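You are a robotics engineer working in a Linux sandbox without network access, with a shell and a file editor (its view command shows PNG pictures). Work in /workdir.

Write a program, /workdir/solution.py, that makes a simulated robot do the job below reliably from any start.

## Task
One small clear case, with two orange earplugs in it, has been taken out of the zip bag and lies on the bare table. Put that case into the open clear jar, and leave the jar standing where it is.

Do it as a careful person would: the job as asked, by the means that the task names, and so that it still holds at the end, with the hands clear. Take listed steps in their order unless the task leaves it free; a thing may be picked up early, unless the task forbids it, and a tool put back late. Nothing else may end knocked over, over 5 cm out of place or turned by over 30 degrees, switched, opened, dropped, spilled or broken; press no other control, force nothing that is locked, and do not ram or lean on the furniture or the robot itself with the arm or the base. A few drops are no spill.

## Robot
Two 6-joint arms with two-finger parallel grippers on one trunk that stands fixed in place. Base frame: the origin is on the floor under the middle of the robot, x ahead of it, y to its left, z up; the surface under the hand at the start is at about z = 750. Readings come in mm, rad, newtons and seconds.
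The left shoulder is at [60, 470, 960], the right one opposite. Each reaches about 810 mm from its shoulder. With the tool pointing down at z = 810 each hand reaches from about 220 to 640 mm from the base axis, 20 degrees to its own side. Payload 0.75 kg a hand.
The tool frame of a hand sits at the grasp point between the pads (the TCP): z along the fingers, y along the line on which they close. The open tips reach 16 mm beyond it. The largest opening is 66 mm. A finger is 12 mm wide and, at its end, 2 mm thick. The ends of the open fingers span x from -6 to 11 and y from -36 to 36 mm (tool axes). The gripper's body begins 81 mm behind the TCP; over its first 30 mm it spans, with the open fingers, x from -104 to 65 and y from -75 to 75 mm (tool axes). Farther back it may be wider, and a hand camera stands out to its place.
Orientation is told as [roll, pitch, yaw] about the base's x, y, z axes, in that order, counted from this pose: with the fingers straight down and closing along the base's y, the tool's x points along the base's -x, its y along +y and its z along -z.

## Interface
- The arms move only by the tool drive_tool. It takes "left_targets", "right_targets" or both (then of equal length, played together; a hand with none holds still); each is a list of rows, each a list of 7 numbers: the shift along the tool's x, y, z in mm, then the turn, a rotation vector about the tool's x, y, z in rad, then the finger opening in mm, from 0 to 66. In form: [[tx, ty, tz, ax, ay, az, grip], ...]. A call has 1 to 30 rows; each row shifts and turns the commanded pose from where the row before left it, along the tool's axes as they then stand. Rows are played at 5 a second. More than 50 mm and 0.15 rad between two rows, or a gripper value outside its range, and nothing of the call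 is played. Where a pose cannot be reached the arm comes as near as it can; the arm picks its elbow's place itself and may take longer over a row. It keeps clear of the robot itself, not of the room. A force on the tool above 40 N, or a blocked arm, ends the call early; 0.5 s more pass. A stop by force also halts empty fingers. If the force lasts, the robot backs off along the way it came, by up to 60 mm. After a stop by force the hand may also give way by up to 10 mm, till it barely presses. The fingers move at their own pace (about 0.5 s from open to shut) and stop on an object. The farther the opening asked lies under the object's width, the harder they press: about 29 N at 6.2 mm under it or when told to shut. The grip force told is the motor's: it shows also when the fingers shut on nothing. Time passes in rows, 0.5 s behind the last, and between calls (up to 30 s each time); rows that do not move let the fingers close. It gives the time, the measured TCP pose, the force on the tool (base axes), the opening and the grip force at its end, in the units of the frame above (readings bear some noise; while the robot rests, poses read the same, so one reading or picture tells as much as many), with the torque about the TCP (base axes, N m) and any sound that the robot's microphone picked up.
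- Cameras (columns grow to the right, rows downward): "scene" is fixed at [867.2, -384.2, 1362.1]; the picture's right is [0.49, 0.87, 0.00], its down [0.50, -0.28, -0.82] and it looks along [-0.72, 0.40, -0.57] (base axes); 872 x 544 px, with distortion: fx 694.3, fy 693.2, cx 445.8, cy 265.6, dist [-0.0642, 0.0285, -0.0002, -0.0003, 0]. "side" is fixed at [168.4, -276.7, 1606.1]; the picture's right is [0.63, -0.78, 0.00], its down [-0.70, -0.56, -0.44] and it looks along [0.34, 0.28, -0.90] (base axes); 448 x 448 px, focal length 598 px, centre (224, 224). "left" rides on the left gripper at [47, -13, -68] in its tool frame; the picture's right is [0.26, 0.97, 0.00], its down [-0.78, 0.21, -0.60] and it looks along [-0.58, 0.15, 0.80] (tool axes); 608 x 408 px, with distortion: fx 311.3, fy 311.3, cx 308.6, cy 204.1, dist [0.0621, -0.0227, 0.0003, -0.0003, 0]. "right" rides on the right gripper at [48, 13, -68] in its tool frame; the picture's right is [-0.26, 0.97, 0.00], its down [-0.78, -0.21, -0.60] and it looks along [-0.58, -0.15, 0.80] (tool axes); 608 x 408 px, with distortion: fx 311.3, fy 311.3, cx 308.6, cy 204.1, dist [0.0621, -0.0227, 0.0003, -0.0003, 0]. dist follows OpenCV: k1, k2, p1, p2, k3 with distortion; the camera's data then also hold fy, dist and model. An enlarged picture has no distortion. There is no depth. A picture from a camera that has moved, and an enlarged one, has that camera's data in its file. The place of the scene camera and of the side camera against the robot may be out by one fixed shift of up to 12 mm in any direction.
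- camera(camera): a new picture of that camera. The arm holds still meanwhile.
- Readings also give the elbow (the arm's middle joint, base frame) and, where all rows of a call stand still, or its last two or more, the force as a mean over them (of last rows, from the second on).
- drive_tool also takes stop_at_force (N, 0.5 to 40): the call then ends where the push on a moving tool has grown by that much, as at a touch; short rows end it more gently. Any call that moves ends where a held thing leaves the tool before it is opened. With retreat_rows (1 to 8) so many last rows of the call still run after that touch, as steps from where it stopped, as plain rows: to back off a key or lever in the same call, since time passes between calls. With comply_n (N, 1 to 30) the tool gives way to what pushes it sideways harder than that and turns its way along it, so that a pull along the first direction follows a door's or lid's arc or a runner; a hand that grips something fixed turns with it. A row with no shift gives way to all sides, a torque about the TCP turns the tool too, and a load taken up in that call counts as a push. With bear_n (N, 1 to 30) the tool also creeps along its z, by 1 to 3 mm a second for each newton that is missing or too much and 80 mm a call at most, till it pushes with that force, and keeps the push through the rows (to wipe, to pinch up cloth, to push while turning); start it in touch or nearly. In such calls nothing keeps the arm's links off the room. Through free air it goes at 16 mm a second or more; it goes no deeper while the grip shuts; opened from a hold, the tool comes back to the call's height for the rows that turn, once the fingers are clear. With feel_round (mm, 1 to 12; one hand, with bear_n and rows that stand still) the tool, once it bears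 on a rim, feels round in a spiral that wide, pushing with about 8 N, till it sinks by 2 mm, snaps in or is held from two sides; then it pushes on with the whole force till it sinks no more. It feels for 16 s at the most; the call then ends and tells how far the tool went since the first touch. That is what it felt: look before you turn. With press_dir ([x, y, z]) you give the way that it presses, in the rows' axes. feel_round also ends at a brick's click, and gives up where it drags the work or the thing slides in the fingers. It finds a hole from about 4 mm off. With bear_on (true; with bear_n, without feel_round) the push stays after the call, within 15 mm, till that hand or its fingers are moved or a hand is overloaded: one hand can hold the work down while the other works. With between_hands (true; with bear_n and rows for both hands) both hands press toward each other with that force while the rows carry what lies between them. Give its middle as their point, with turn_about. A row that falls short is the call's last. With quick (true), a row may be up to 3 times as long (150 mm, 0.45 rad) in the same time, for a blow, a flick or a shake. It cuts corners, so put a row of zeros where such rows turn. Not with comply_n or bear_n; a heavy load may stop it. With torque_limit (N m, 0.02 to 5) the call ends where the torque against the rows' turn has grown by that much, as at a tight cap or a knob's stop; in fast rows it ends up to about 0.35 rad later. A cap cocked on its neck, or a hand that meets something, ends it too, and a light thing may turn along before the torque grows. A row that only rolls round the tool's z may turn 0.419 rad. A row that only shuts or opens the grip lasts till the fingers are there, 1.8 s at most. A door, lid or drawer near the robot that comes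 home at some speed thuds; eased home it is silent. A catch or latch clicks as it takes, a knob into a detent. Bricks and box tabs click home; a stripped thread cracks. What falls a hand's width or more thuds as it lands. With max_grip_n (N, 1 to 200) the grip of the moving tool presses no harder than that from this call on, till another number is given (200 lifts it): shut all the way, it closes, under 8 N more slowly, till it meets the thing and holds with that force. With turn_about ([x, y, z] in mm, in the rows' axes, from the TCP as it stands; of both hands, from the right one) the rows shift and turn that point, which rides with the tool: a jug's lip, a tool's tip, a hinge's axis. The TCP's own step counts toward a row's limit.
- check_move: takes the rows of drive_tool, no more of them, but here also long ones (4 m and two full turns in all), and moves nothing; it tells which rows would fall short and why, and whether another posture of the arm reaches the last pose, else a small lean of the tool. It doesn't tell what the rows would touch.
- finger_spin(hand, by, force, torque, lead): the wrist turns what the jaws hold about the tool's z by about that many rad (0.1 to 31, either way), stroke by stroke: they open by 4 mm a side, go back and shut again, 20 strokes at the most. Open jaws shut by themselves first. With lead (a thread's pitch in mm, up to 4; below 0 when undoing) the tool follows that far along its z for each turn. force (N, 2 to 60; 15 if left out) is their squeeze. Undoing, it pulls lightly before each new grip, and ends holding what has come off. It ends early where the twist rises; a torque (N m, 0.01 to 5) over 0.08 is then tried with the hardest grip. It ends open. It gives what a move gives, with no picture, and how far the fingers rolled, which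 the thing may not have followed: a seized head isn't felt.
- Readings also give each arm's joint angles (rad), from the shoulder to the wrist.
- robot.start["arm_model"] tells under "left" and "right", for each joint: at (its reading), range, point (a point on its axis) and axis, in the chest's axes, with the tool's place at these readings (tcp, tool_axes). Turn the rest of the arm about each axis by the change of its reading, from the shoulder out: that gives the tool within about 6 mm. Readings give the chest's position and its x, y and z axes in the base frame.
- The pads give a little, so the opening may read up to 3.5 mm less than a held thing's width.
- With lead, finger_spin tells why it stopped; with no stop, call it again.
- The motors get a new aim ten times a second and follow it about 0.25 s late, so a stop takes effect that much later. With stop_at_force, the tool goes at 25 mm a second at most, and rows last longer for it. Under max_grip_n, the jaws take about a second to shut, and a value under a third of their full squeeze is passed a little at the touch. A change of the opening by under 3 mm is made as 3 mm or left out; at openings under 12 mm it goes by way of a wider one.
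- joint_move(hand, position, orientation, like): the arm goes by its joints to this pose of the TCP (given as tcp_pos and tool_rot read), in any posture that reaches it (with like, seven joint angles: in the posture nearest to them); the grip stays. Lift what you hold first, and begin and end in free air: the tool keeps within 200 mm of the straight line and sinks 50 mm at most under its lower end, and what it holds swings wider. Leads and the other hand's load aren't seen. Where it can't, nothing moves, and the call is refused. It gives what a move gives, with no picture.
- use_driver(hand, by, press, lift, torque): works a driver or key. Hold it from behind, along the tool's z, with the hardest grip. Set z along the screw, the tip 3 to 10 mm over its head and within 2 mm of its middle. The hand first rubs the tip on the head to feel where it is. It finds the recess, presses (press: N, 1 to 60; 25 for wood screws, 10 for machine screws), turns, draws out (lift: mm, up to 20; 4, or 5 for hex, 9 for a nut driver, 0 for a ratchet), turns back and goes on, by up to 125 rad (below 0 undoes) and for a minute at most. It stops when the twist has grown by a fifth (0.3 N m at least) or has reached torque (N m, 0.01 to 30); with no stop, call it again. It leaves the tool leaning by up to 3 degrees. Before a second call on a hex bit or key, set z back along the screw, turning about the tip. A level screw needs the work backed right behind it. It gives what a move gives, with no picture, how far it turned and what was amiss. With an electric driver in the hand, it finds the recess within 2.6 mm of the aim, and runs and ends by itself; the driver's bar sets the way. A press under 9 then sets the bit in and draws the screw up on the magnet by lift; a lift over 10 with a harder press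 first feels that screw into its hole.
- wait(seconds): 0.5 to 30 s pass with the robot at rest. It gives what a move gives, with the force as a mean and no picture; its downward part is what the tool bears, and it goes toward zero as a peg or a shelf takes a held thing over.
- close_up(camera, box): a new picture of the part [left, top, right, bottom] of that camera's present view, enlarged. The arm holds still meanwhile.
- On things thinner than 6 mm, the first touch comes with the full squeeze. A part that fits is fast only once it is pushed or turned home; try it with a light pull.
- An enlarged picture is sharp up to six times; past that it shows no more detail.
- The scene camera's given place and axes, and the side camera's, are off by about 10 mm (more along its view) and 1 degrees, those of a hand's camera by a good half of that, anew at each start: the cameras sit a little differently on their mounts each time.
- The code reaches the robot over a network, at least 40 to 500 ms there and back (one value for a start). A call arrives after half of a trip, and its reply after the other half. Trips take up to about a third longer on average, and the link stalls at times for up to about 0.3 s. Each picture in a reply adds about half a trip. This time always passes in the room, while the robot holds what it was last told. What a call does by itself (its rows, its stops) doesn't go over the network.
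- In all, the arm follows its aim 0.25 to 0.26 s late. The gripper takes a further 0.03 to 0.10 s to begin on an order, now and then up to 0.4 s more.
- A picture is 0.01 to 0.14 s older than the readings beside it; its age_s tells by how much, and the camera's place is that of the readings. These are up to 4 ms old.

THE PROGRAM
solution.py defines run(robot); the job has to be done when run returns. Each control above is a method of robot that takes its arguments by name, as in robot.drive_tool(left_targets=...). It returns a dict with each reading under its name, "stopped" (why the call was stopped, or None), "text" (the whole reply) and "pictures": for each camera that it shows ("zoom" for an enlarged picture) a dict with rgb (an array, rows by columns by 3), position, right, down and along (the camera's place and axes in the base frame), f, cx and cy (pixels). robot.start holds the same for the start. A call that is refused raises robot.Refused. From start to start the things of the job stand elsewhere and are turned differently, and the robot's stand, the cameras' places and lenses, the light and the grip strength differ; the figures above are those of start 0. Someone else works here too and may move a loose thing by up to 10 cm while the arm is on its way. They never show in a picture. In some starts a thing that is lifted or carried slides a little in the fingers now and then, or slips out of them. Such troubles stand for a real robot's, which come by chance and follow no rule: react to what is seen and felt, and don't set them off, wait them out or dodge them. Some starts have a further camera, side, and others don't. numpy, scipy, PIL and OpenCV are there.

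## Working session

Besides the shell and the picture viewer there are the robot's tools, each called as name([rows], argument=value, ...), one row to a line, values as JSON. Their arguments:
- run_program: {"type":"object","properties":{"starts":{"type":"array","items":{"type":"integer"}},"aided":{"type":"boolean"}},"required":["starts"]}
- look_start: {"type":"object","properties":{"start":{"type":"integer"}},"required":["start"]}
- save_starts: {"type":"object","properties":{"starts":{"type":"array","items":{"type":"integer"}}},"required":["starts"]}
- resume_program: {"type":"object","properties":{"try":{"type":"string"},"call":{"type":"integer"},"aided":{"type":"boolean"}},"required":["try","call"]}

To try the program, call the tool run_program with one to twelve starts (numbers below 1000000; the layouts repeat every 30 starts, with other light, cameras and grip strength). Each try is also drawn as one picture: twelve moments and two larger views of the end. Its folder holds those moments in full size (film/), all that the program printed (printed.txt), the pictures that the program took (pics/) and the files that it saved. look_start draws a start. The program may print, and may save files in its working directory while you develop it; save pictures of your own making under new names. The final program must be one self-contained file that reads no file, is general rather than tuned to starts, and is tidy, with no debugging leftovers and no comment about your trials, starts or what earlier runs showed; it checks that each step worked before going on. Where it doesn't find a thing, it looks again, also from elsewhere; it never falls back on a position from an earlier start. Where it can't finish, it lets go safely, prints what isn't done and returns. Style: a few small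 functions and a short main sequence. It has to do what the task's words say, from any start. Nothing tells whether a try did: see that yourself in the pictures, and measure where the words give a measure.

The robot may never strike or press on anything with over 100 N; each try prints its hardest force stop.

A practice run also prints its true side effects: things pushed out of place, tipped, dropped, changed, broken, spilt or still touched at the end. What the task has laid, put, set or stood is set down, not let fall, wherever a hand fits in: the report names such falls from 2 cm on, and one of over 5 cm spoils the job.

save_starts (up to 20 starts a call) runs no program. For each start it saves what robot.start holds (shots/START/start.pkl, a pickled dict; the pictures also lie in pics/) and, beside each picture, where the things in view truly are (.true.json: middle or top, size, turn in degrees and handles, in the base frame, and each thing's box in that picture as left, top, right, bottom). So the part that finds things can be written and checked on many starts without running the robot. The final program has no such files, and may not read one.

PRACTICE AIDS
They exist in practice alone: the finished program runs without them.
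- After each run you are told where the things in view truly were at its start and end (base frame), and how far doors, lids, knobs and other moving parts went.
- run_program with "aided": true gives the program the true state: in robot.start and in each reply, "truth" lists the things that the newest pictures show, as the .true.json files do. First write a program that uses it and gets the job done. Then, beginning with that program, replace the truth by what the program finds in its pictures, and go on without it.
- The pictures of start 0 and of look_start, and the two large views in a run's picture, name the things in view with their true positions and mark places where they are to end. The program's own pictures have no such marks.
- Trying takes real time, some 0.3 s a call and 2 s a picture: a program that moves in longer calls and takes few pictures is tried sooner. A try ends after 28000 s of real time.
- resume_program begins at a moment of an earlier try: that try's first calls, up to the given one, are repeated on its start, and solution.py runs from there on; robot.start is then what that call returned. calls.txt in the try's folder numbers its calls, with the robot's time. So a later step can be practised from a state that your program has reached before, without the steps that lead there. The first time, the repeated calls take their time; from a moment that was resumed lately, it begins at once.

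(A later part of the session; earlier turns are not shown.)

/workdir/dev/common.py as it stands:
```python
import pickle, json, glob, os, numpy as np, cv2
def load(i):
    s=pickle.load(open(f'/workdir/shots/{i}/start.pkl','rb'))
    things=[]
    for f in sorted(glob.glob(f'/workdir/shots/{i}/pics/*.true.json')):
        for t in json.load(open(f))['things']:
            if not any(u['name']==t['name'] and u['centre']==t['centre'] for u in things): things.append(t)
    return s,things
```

```bash
cd /workdir/dev; python3 -c "
from common import *
def mont(ims,cols,fn):
    h=max(i.shape[0] for i in ims); w=max(i.shape[1] for i in ims)
    rows=(len(ims)+cols-1)//cols
    M=np.zeros((rows*h,cols*w,3),np.uint8)
    for k,i in enumerate(ims): M[k//cols*h:k//cols*h+i.shape[0],k%cols*w:k%cols*w+i.shape[1]]=i
    cv2.imwrite(fn,M[...,::-1])
mont([load(i)[0]['pictures']['side']['rgb'] for i in range(12)],4,'m_side.png')
mont([load(i)[0]['pictures']['scene']['rgb'] for i in range(6)],2,'m_scene.png')
for i in range(40):
    s,_=load(i)
    print(i,[(c,p['rgb'].shape[:2],p['f'],p.get('model'), p['position'].tolist() if c=='side' else '') for c,p in s['pictures'].items()])
"
```

```text
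0 [('scene', (544, 872), 694.3, 'radial', ''), ('right', (408, 608), 311.3, 'radial', ''), ('left', (408, 608), 311.3, 'radial', ''), ('side', (448, 448), 598.4, None, [168.4, -276.7, 1606.1])]
1 [('scene', (544, 872), 687.2, 'radial', ''), ('right', (408, 608), 311.3, 'radial', ''), ('left', (408, 608), 311.3, 'radial', ''), ('side', (448, 448), 584.5, None, [595.3, -288.6, 1625.9])]
2 [('scene', (544, 872), 698.2, 'radial', ''), ('right', (408, 608), 311.3, 'radial', ''), ('left', (408, 608), 311.3, 'radial', ''), ('side', (448, 448), 615.4, None, [396.3, 4.5, 1642.5])]
3 [('scene', (544, 872), 648.9, 'radial', ''), ('right', (408, 608), 311.3, 'radial', ''), ('left', (408, 608), 311.3, 'radial', ''), ('side', (448, 448), 615.4, None, [182.3, -48.2, 1627.6])]
4 [('scene', (544, 872), 649.6, 'radial', ''), ('right', (408, 608), 311.3, 'radial', ''), ('left', (408, 608), 311.3, 'radial', ''), ('side', (448, 448), 549.5, None, [341.4, -123.4, 1662.1])]
5 [('scene', (544, 872), 698.2, 'radial', ''), ('right', (408, 608), 311.3, 'radial', ''), ('left', (408, 608), 311.3, 'radial', ''), ('side', (448, 448), 615.4, None, [583.0, -316.5, 1944.9])]
6 [('scene', (544, 872), 650.7, 'radial', ''), ('right', (408, 608), 311.3, 'radial', ''), ('left', (408, 608), 311.3, 'radial', ''), ('side', (448, 448), 540.8, None, [86.7, -104.2, 1612.6])]
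7 [('scene', (544, 872), 677.8, 'radial', ''), ('right', (408, 608), 311.3, 'radial', ''), ('left', (408, 608), 311.3, 'radial', ''), ('side', (448, 448), 615.4, None, [177.1, -316.5, 1657.2])]
8 [('scene', (544, 872), 629.8, 'radial', ''), ('right', (408, 608), 311.3, 'radial', ''), ('left', (408, 608), 311.3, 'radial', ''), ('side', (448, 448), 615.4, None, [448.9, -165.5, 1652.3])]
9 [('scene', (544, 872), 640.9, 'radial', ''), ('right', (408, 608), 311.3, 'radial', ''), ('left', (408, 608), 311.3, 'radial', ''), ('side', (448, 448), 577.9, None, [116.0, -134.6, 1592.6])]
10 [('scene', (544, 872), 698.2, 'radial', ''), ('right', (408, 608), 311.3, 'radial', ''), ('left', (408, 608), 311.3, 'radial', ''), ('side', (448, 448), 615.4, None, [499.1, -142.6, 1637.9])]
11 [('scene', (544, 872), 698.2, 'radial', ''), ('right', (408, 608), 311.3, 'radial', ''), ('left', (408, 608), 311.3, 'radial', ''), ('side', (448, 448), 525.2, None, [173.2, -39.8, 1633.4])]
12 [('scene', (544, 872), 698.2, 'radial', ''), ('right', (408, 608), 311.3, 'radial', ''), ('left', (408, 608), 311.3, 'radial', ''), ('side', (448, 448), 578.1, None, [363.9, 67.9, 1640.5])]
13 [('scene', (544, 872), 698.2, 'radial', ''), ('right', (408, 608), 311.3, 'radial', ''), ('left', (408, 608), 311.3, 'radial', ''), ('side', (448, 448), 552.7, None, [233.4, -94.2, 1658.7])]
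14 [('scene', (544, 872), 645.2, 'radial', ''), ('right', (408, 608), 311.3, 'radial', ''), ('left', (408, 608), 311.3, 'radial', ''), ('side', (448, 448), 514.8, None, [118.9, -40.2, 1613.5])]
15 [('scene', (544, 872), 698.2, 'radial', ''), ('right', (408, 608), 311.3, 'radial', ''), ('left', (408, 608), 311.3, 'radial', ''), ('side', (448, 448), 615.4, None, [346.4, 20.5, 1647.9])]
16 [('scene', (544, 872), 644.3, 'radial', ''), ('right', (408, 608), 311.3, 'radial', ''), ('left', (408, 608), 311.3, 'radial', ''), ('side', (448, 448), 525.8, None, [159.9, -183.1, 1617.9])]
17 [('scene', (544, 872), 698.2, 'radial', ''), ('right', (408, 608), 311.3, 'radial', ''), ('left', (408, 608), 311.3, 'radial', ''), ('side', (448, 448), 547.2, None, [140.4, -143.9, 1607.6])]
18 [('scene', (544, 872), 597.2, 'radial', ''), ('right', (408, 608), 311.3, 'radial', ''), ('left', (408, 608), 311.3, 'radial', ''), ('side', (448, 448), 608.2, None, [490.0, -276.4, 1621.4])]
19 [('scene', (544, 872), 698.2, 'radial', ''), ('right', (408, 608), 311.3, 'radial', ''), ('left', (408, 608), 311.3, 'radial', ''), ('side', (448, 448), 615.4, None, [592.1, 121.1, 1636.7])]
20 [('scene', (544, 872), 585.5, 'radial', ''), ('right', (408, 608), 311.3, 'radial', ''), ('left', (408, 608), 311.3, 'radial', ''), ('side', (448, 448), 615.4, None, [572.4, -251.3, 1630.6])]
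21 [('scene', (544, 872), 679.6, 'radial', ''), ('right', (408, 608), 311.3, 'radial', ''), ('left', (408, 608), 311.3, 'radial', ''), ('side', (448, 448), 615.4, None, [185.9, -57.6, 1613.9])]
22 [('scene', (544, 872), 698.2, 'radial', ''), ('right', (408, 608), 311.3, 'radial', ''), ('left', (408, 608), 311.3, 'radial', ''), ('side', (448, 448), 615.4, None, [335.1, -113.1, 1645.6])]
23 [('scene', (544, 872), 698.2, 'radial', ''), ('right', (408, 608), 311.3, 'radial', ''), ('left', (408, 608), 311.3, 'radial', ''), ('side', (448, 448), 615.4, None, [535.1, -223.8, 1631.2])]
24 [('scene', (544, 872), 698.2, 'radial', ''), ('right', (408, 608), 311.3, 'radial', ''), ('left', (408, 608), 311.3, 'radial', ''), ('side', (448, 448), 568.5, None, [287.1, -34.5, 1646.7])]
25 [('scene', (544, 872), 698.2, 'radial', ''), ('right', (408, 608), 311.3, 'radial', ''), ('left', (408, 608), 311.3, 'radial', ''), ('side', (448, 448), 615.4, None, [252.1, -60.6, 1631.5])]
26 [('scene', (544, 872), 655.2, 'radial', ''), ('right', (408, 608), 311.3, 'radial', ''), ('left', (408, 608), 311.3, 'radial', ''), ('side', (448, 448), 615.4, None, [602.7, 193.0, 1923.1])]
27 [('scene', (544, 872), 698.2, 'radial', ''), ('right', (408, 608), 311.3, 'radial', ''), ('left', (408, 608), 311.3, 'radial', ''), ('side', (448, 448), 615.4, None, [746.7, -191.5, 1927.3])]
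28 [('scene', (544, 872), 678.6, 'radial', ''), ('right', (408, 608), 311.3, 'radial', ''), ('left', (408, 608), 311.3, 'radial', ''), ('side', (448, 448), 615.4, None, [603.6, 10.7, 1974.7])]
29 [('scene', (544, 872), 657.9, 'radial', ''), ('right', (408, 608), 311.3, 'radial', ''), ('left', (408, 608), 311.3, 'radial', ''), ('side', (448, 448), 615.4, None, [430.9, -13.2, 1651.6])]
30 [('scene', (544, 872), 654.7, 'radial', ''), ('right', (408, 608), 311.3, 'radial', ''), ('left', (408, 608), 311.3, 'radial', ''), ('side', (448, 448), 615.4, None, [215.5, 43.1, 1614.3])]
31 [('scene', (544, 872), 698.2, 'radial', ''), ('right', (408, 608), 311.3, 'radial', ''), ('left', (408, 608), 311.3, 'radial', ''), ('side', (448, 448), 615.4, None, [41.0, -172.4, 1974.3])]
32 [('scene', (544, 872), 630.9, 'radial', ''), ('right', (408, 608), 311.3, 'radial', ''), ('left', (408, 608), 311.3, 'radial', ''), ('side', (448, 448), 557.2, None, [108.0, -128.8, 1617.2])]
33 [('scene', (544, 872), 622.6, 'radial', ''), ('right', (408, 608), 311.3, 'radial', ''), ('left', (408, 608), 311.3, 'radial', ''), ('side', (448, 448), 615.4, None, [310.6, -225.9, 1643.8])]
34 [('scene', (544, 872), 685.4, 'radial', ''), ('right', (408, 608), 311.3, 'radial', ''), ('left', (408, 608), 311.3, 'radial', ''), ('side', (448, 448), 615.4, None, [442.7, -19.4, 1645.2])]
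35 [('scene', (544, 872), 676.2, 'radial', ''), ('right', (408, 608), 311.3, 'radial', ''), ('left', (408, 608), 311.3, 'radial', ''), ('side', (448, 448), 615.4, None, [153.1, -53.0, 1599.9])]
36 [('scene', (544, 872), 680.6, 'radial', ''), ('right', (408, 608), 311.3, 'radial', ''), ('left', (408, 608), 311.3, 'radial', ''), ('side', (448, 448), 615.4, None, [287.8, -158.4, 1665.8])]
37 [('scene', (544, 872), 677.1, 'radial', ''), ('right', (408, 608), 311.3, 'radial', ''), ('left', (408, 608), 311.3, 'radial', ''), ('side', (448, 448), 552.4, None, [111.8, -188.2, 1598.6])]
38 [('scene', (544, 872), 619.3, 'radial', ''), ('right', (408, 608), 311.3, 'radial', ''), ('left', (408, 608), 311.3, 'radial', ''), ('side', (448, 448), 615.4, None, [312.1, -138.1, 1993.2])]
39 [('scene', (544, 872), 634.7, 'radial', ''), ('right', (408, 608), 311.3, 'radial', ''), ('left', (408, 608), 311.3, 'radial', ''), ('side', (448, 448), 615.4, None, [255.7, 76.8, 1631.5])]
```

View /workdir/dev/m_side.png

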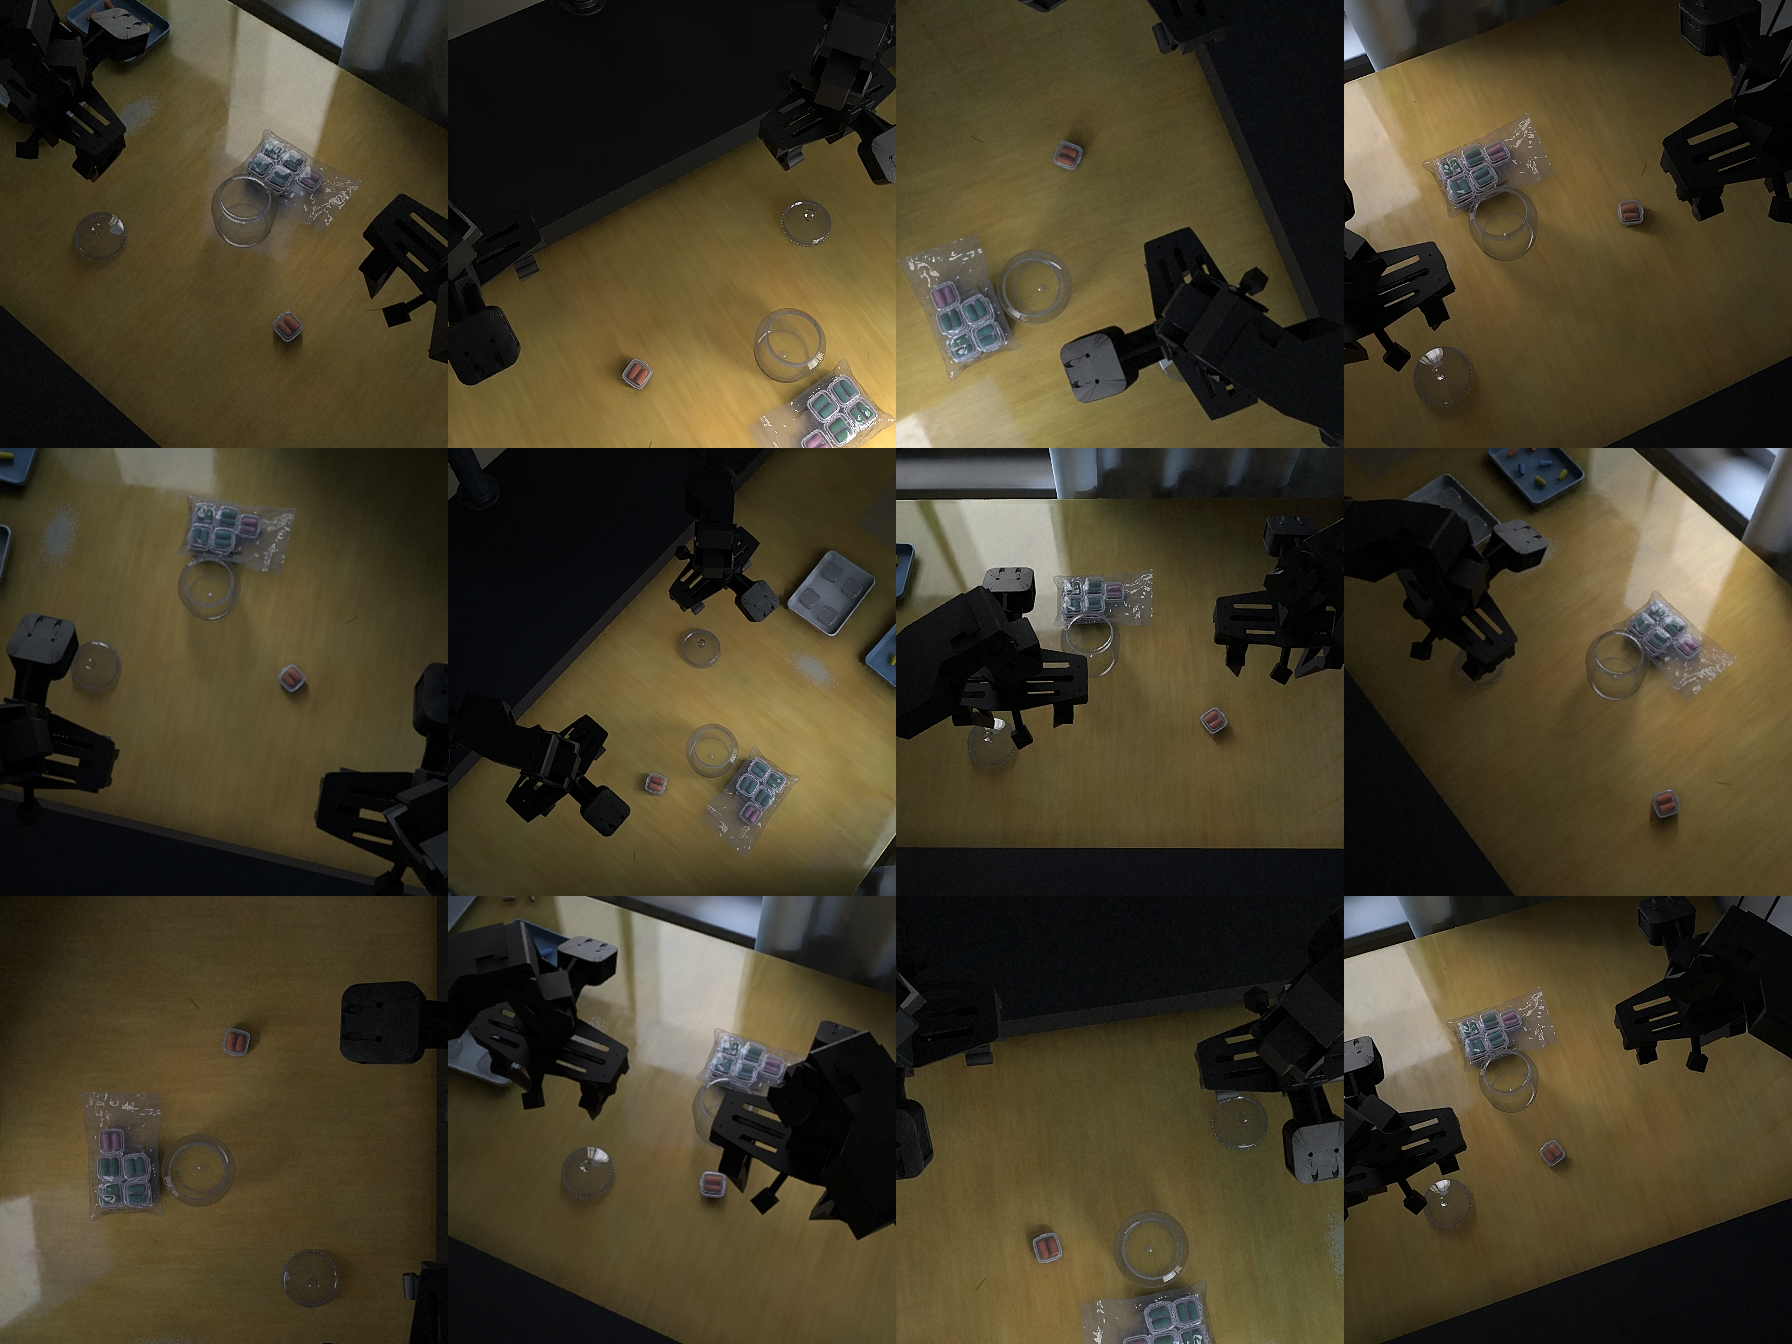

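View /workdir/dev/m_scene.png

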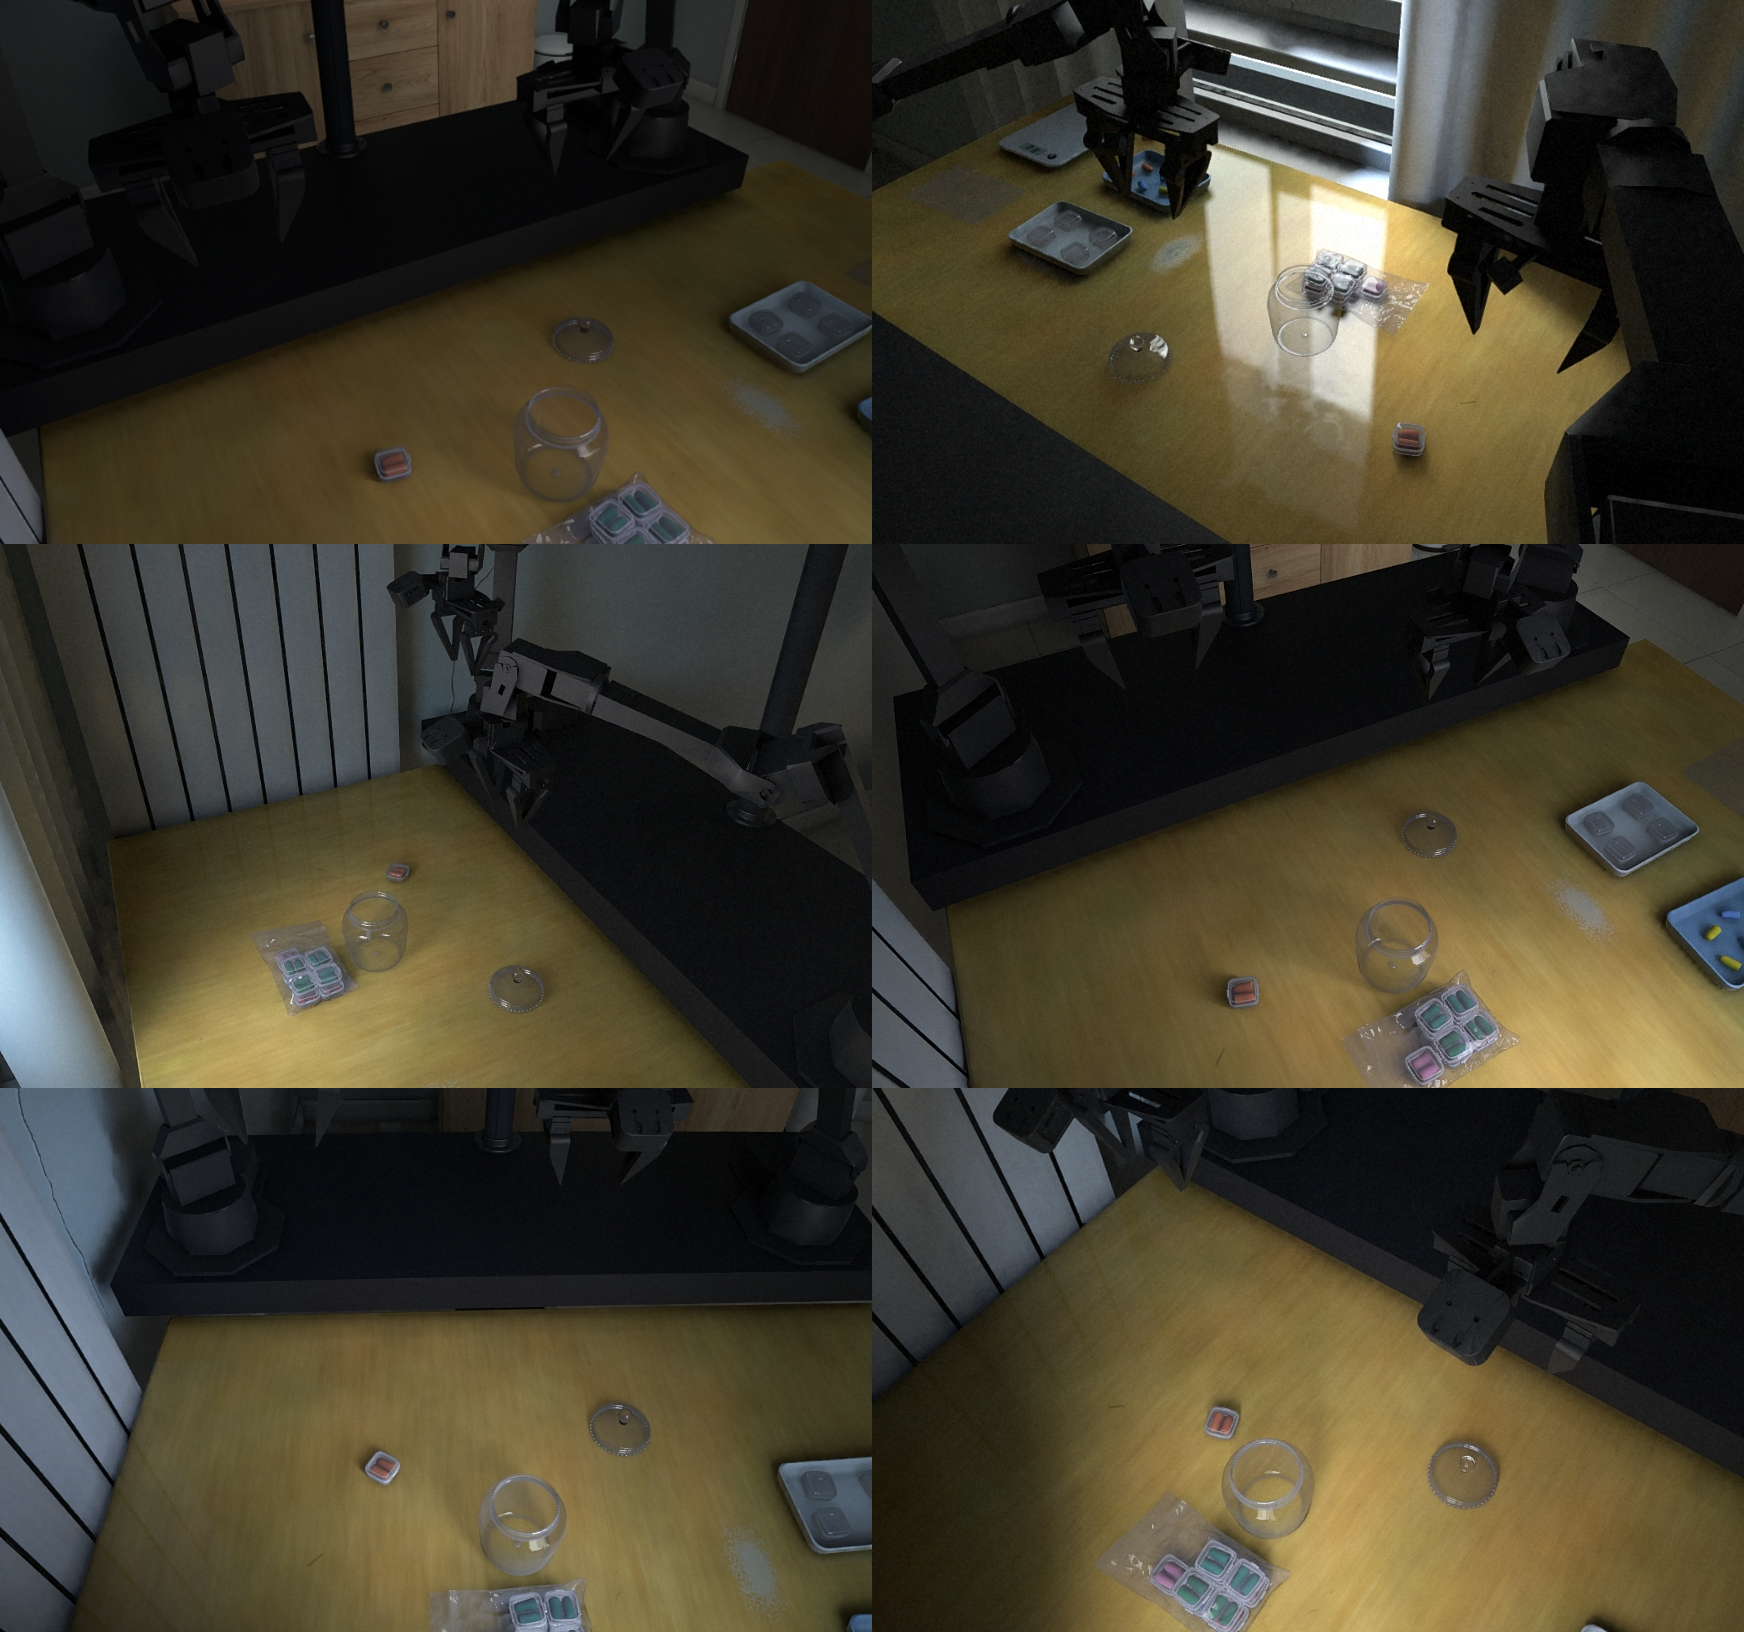

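```bash
cd /workdir; cat > dev/lib.py <<'E'
import pickle, numpy as np, cv2
from scipy.spatial.transform import Rotation as Rot
R0=np.diag([-1.,1.,-1.])
def rot(rpy): return Rot.from_euler('xyz',rpy).as_matrix()@R0
LOG=[]
def log(tag,r):
    LOG.append((tag,r)); 
    pickle.dump(LOG,open('log.pkl','wb'))
    h='right'
    if h+'_tcp_pos' in r: print(tag,r['time'],r[h+'_tcp_pos'],r[h+'_tool_rot'],'F',r[h+'_ft_force'],'w',r[h+'_grip_width'],r[h+'_grasp_force'],r['stopped'],list(r.get('pictures',{})))
    return r
class Arm:
    def __init__(s,robot,h):
        s.r=robot;s.h=h;s.last=robot.start
        s.p=np.array(s.last[h+'_tcp_pos']);s.R=rot(s.last[h+'_tool_rot']);s.g=66
    def go(s,p=None,R=None,g=None,step=30,tag='go',**kw):
        p=s.p if p is None else np.array(p,float); R=s.R if R is None else R; g=s.g if g is None else g
        rv=Rot.from_matrix(s.R.T@R).as_rotvec()
        n=int(max(1,np.ceil(np.linalg.norm(p-s.p)/step),np.ceil(np.linalg.norm(rv)/0.12)))
        rows=[];Rc=s.R
        for i in range(n):
            rows.append([*(Rc.T@(p-s.p)/n).tolist(),*(rv/n).tolist(),float(g)]);Rc=Rc@Rot.from_rotvec(rv/n).as_matrix()
        for k in range(0,n,30):
            s.last=s.r.drive_tool(**{s.h+'_targets':rows[k:k+30]},**kw)
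        s.p,s.R,s.g=p,R,g
        print('cmd',p.round(1),end=' ')
        return log(tag,s.last)
def proj(pic,P):
    d=np.atleast_2d(P)-pic['position']
    x=d@pic['right']/(d@pic['along']);y=d@pic['down']/(d@pic['along'])
    if 'dist' in pic:
        k1,k2,p1,p2,k3=pic['dist'];r2=x*x+y*y;k=1+k1*r2+k2*r2*r2+k3*r2**3
        x,y=x*k+2*p1*x*y+p2*(r2+2*x*x),y*k+p1*(r2+2*y*y)+2*p2*x*y
    return np.stack([pic['cx']+pic['f']*x,pic['cy']+pic.get('fy',pic['f'])*y],-1)
def zoom(robot,cam,pic,P,half,tag):
    u,v=proj(pic,np.array(P,float))[0]
    H,W=pic['rgb'].shape[:2]
    u=min(max(u,half),W-half);v=min(max(v,half),H-half)
    return log(tag,robot.close_up(camera=cam,box=[int(u-half),int(v-half),int(u+half),int(v+half)]))
def thing(robot,name):
    ts=[t for t in robot.start['truth'] if t['name']==name]
    return min(ts,key=lambda t:t['centre'][0])
E
cat dev/lib.py > solution.py; cat >> solution.py <<'E'
def run(robot):
    print(type(robot.start['truth']), str(robot.start['truth'])[:300])
    log('start',robot.start)
    c=thing(robot,'earplug case');j=thing(robot,'knobbed jar')
    C=np.array(c['centre']);J=np.array(j['centre'])
    sc=robot.start['pictures']['scene'];sd=robot.start['pictures']['side']
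    r=zoom(robot,'scene',sc,J,75,'zjar'); print(r['text'])
    zoom(robot,'scene',sc,C,40,'zcase')
    zoom(robot,'side',sd,J,50,'zjar_side')
    a=Arm(robot,'right')
    r=a.go([C[0]-30,C[1],900],rot([0,0,0])); print(r['text'])
    a.go([C[0],C[1],820],rot([0,0,0]),g=35)
    zoom(robot,'scene',sc,[C[0],C[1],860],90,'zhand')
    a.go(None,rot([0,0,-0.4]),g=35)
    zoom(robot,'scene',sc,[C[0],C[1],860],90,'zhand')
    a.go(None,rot([0,0,1.2]),g=35)
    zoom(robot,'scene',sc,[C[0],C[1],860],90,'zhand')
    a.go([C[0],C[1],930],rot([0,0,0]),g=66)
    a.go([J[0]-60,J[1],930],rot([0,0,0]),g=66)
    a.go([J[0],J[1],930],rot([0,0,0]),g=35)
    a.go([J[0],J[1],885],rot([0,0,0]),g=35)
    zoom(robot,'scene',sc,[J[0],J[1],860],110,'zhand')
E
```

```text
(no output)
```

run_program(starts=[3], aided=true)

```text
start 3: the program ran to its end; ended at 17 s after 15 calls; force stops 0; side effects: none; picture: runs/003_start3/film.png
truly, at the start (base frame, mm): earplug case middle [459.0, -280.0, 755.0], turned -18.0 degrees; knobbed jar middle [505.0, -98.0, 800.0], turned -160.0 degrees; jar lid middle [350.0, 60.0, 772.0], turned 180.0 degrees; case lid middle [594.0, -63.0, 784.0], turned to -0.0 degrees (shut 0.0, open 170.0); earplug middle [593.0, -56.0, 775.0], turned -177.0 degrees; case lid middle [453.0, 292.0, 769.0], turned to -0.0 degrees (shut 0.0, open 170.0); earplug middle [595.0, -70.0, 775.0], turned 3.0 degrees; earplug case middle [594.0, -63.0, 773.0], turned -90.0 degrees; case lid middle [594.0, -59.0, 766.0], turned to -0.0 degrees (shut 0.0, open 170.0); earplug middle [586.0, -61.0, 758.0], turned -81.0 degrees; case lid middle [596.0, -100.0, 784.0], turned to -0.0 degrees (shut 0.0, open 170.0); spare case middle [453.0, 292.0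, 759.0], turned -96.0 degrees; earplug middle [589.0, -102.0, 775.0], turned -80.0 degrees; case lid middle [505.0, 285.0, 769.0], turned to -0.0 degrees (shut 0.0, open 170.0); earplug case middle [594.0, -60.0, 756.0], turned -174.0 degrees; earplug middle [600.0, -58.0, 758.0], turned 99.0 degrees
truly, at the end (base frame, mm): earplug case middle [459.0, -280.0, 755.0], turned -18.0 degrees; knobbed jar middle [505.0, -98.0, 800.0], turned -160.0 degrees; case lid middle [596.0, -100.0, 784.0], turned to -0.0 degrees (shut 0.0, open 170.0); earplug middle [589.0, -102.0, 775.0], turned -80.0 degrees; case lid middle [594.0, -63.0, 784.0], turned to -0.0 degrees (shut 0.0, open 170.0); earplug middle [595.0, -70.0, 775.0], turned 3.0 degrees; earplug case middle [596.0, -100.0, 773.0], turned -172.0 degrees; earplug middle [602.0, -99.0, 775.0], turned 101.0 degrees; earplug middle [593.0, -56.0, 775.0], turned -177.0 degrees; earplug case middle [594.0, -63.0, 773.0], turned -90.0 degrees; case lid middle [595.0, -96.0, 766.0], turned to -0.0 degrees (shut 0.0, open 170.0); case lid middle [594.0, -59.0, 766.0], turned to -0.0 degrees (shut 0.0, open 170.0); earplug middle [586.0, -61.0, 758.0], turned -81.0 degrees; earplug middle [596.0, -103.0, 758.0], turned 3.0 degrees; earplug middle [595.0, -89.0, 758.0], turned -177.0 degrees; earplug case middle [596.0, -96.0, 755.0], turned -90.0 degrees
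truly, parts that move: case lid turns from 0 (shut) to 170 (open) degrees: -0 at the start, -0 to -0 on the way, -0 at the end; case lid turns from 0 (shut) to 170 (open) degrees: -0 at the start, -0 to -0 on the way, -0 at the end; case lid turns from 0 (shut) to 170 (open) degrees: -0 at the start, -0 to -0 on the way, -0 at the end; case lid turns from 0 (shut) to 170 (open) degrees: -0 at the start, -0 to -0 on the way, -0 at the end; case lid turns from 0 (shut) to 170 (open) degrees: -0 at the start, -0 to -0 on the way, -0 at the end; case lid turns from 0 (shut) to 170 (open) degrees: -0 at the start, -0 to -0 on the way, -0 at the end; case lid turns from 0 (shut) to 170 (open) degrees: -0 at the start, -0 to -0 on the way, -0 at the end; case lid turns from 0 (shut) to 170 (open) degrees: -0 at the start, -0 to -0 on the way, -0 at the end
<class 'list'> [{'name': 'earplug case', 'centre': [459.0, -280.0, 755.0], 'size': [35.0, 35.0, 10.0], 'yaw': -18.0, 'tilt': 0, 'foot_top_z': [750.0, 760.0]}, {'name': 'knobbed jar', 'centre': [505.0, -98.0, 800.0], 'size': [99.0, 99.0, 100.0], 'yaw': -160.0, 'tilt': 0, 'foot_top_z': [750.0, 850.0]}, {'name': 'jar
start 0.0 [319.1, -271.0, 1138.2] [-0.007, 0.007, 0.002] F [-0.7, 0.8, -0.3] w 65.9 0.0 None ['scene', 'right', 'left', 'side']
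3.57 times; it has an f, cx and cy of its own
cmd [ 429. -280.  900.] go 3.1 [430.0, -280.6, 904.9] [0.005, -0.005, 0.002] F [1.9, 0.7, 6.1] w 65.9 0.1 None []
time: 3.1
left_tcp_pos: [351.8, 44.1, 1032.7]
left_tool_rot: [0.014, 0.007, -0.002]
left_ft_force: [7.5, -9.2, 4.7]
left_wrist_torque: [0.13, 0.22, -0.06]
left_grip_width: 65.9
left_grasp_force: 0.1
left_joint angles: [0.97, 0.642, 0.0, 0.702, -0.002, 1.815, 0.969]
left_elbow: [187.9, 282.1, 1164.9]
right_tcp_pos: [430.0, -280.6, 904.9]
right_tool_rot: [0.005, -0.005, 0.002]
right_ft_force: [1.9, 0.7, 6.1]
right_wrist_torque: [-0.21, 0.26, 0.01]
right_grip_width: 65.9
right_grasp_force: 0.1
right_joint angles: [0.471, 0.286, 0.0, 1.719, 0.003, 1.129, 0.468]
right_elbow: [186.0, -406.2, 1230.7]
right joints allow a turn about the tool's z of: [2.443, -3.491]
chest position: [-0.0, -0.0, 960.0]
chest axes: [[1.0, 0.0, 0.0], [0.0, 1.0, 0.0], [0.0, 0.0, 1.0]]
cmd [ 459. -280.  820.] go 4.4 [455.9, -280.9, 822.5] [0.0, 0.005, 0.0] F [-13.1, -6.2, 2.9] w 35.1 0.0 None []
cmd [ 459. -280.  820.] go 6.1 [457.6, -280.3, 821.7] [0.002, 0.005, -0.391] F [-9.2, -4.4, 3.1] w 35.1 0.1 None []
cmd [ 459. -280.  820.] go 9.8 [458.3, -279.7, 821.1] [0.007, 0.0, 1.195] F [-12.9, -6.1, 0.4] w 35.1 0.1 None []
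cmd [ 459. -280.  930.] go 12.7 [456.7, -280.0, 913.9] [-0.009, 0.033, 0.011] F [-0.7, 0.8, -8.9] w 65.9 0.0 None []
cmd [445. -98. 930.] go 14.8 [445.3, -99.9, 931.9] [-0.002, 0.0, 0.002] F [-17.5, -16.2, -4.3] w 65.9 0.0 None []
cmd [505. -98. 930.] go 16.1 [505.0, -95.3, 933.6] [0.005, -0.009, 0.0] F [-12.4, -9.6, -0.8] w 35.1 0.0 None []
cmd [505. -98. 885.] go 17.2 [501.8, -98.9, 862.7] [-0.03, 0.033, -0.002] F [28.8, 24.4, -1.7] w 35.1 0.0 None []
```

```bash
cd /workdir; ls -R runs/003_start3 | head -60; cat runs/003_start3/calls.txt
```

```text
runs/003_start3:
calls.txt
film
film.png
log.pkl
pics
printed.txt
solution.py

runs/003_start3/film:
00_0s.png
01_0s.png
02_6s.png
03_6s.png
04_6s.png
05_6s.png
06_13s.png
07_13s.png
08_13s.png
09_13s.png
10_17s.png
11_17s.png

runs/003_start3/pics:
000_left.json
000_left.png
000_right.json
000_right.png
000_scene.json
000_scene.png
000_side.json
000_side.png
001_zoom.json
001_zoom.png
002_zoom.json
002_zoom.png
003_zoom.json
003_zoom.png
006_zoom.json
006_zoom.png
009_zoom.json
009_zoom.png
011_zoom.json
011_zoom.png
017_zoom.json
017_zoom.png
1 0.1 s close_up
2 0.3 s close_up
3 0.6 s close_up
4 3.1 s drive_tool
5 4.4 s drive_tool
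6 4.6 s close_up
7 6.1 s drive_tool
8 6.3 s close_up
9 9.8 s drive_tool
10 10.0 s close_up
11 12.7 s drive_tool
12 14.8 s drive_tool
13 16.1 s drive_tool
14 17.2 s drive_tool
15 17.3 s close_up
```

View /workdir/runs/003_start3/film.png

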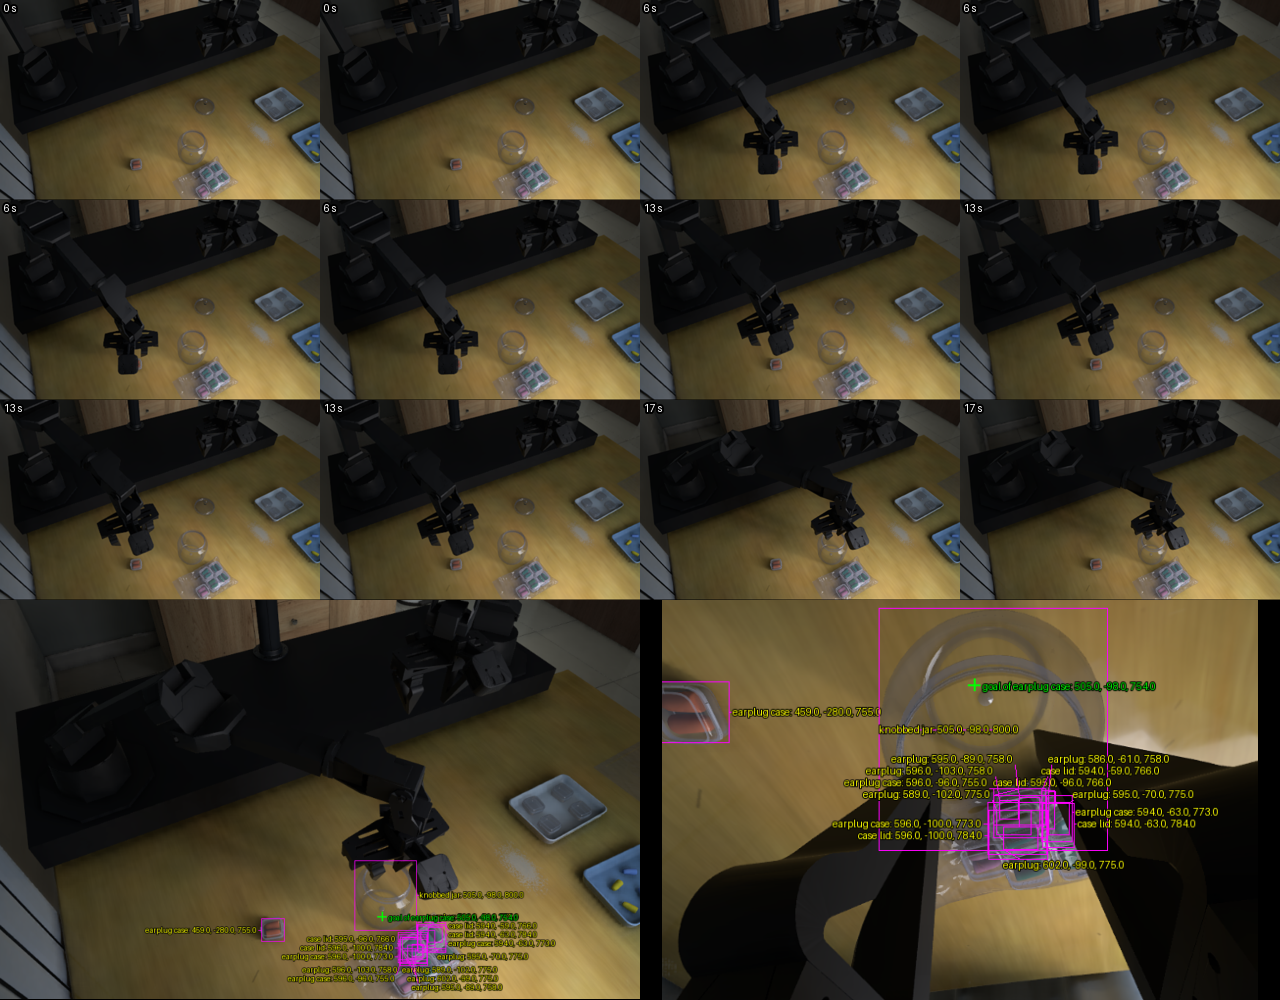

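```bash
cd /workdir; cat >> dev/common.py <<'E'
def mont(ims,cols,fn,gain=1.0,gamma=1.0,scale=1):
    h=max(i.shape[0] for i in ims); w=max(i.shape[1] for i in ims)
    rows=(len(ims)+cols-1)//cols
    M=np.zeros((rows*h,cols*w,3),np.uint8)
    for k,i in enumerate(ims):
        if i.ndim==2: i=np.dstack([i]*3)
        M[k//cols*h:k//cols*h+i.shape[0],k%cols*w:k%cols*w+i.shape[1]]=i
    M=(255*np.clip(M/255*gain,0,1)**gamma).astype(np.uint8)
    if scale!=1: M=cv2.resize(M,None,fx=scale,fy=scale,interpolation=cv2.INTER_AREA if scale<1 else cv2.INTER_CUBIC)
    cv2.imwrite(fn,M[...,::-1])
def runlog(name):
    d=glob.glob(f'/workdir/runs/{name}*')[0]
    return pickle.load(open(d+'/log.pkl','rb'))
E
cd dev; python3 -c "
from common import *
L=runlog('003')
ims=[r['pictures']['zoom']['rgb'] for t,r in L if 'zoom' in r.get('pictures',{})]
print([i.shape for i in ims]); print(L[1][1].keys(), L[1][1]['pictures']['zoom'].keys())
mont(ims,3,'m.png',1.3,0.6)
"
```

```text
[(545, 872, 3), (545, 872, 3), (448, 448, 3), (545, 872, 3), (545, 872, 3), (545, 872, 3), (545, 872, 3)]
dict_keys(['stopped', 'text', '3.57 times; it has an f, cx and cy of its own', 'truth', 'pictures']) dict_keys(['position', 'right', 'down', 'along', 'f', 'cx', 'cy', 'age_s', 'rgb'])
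```

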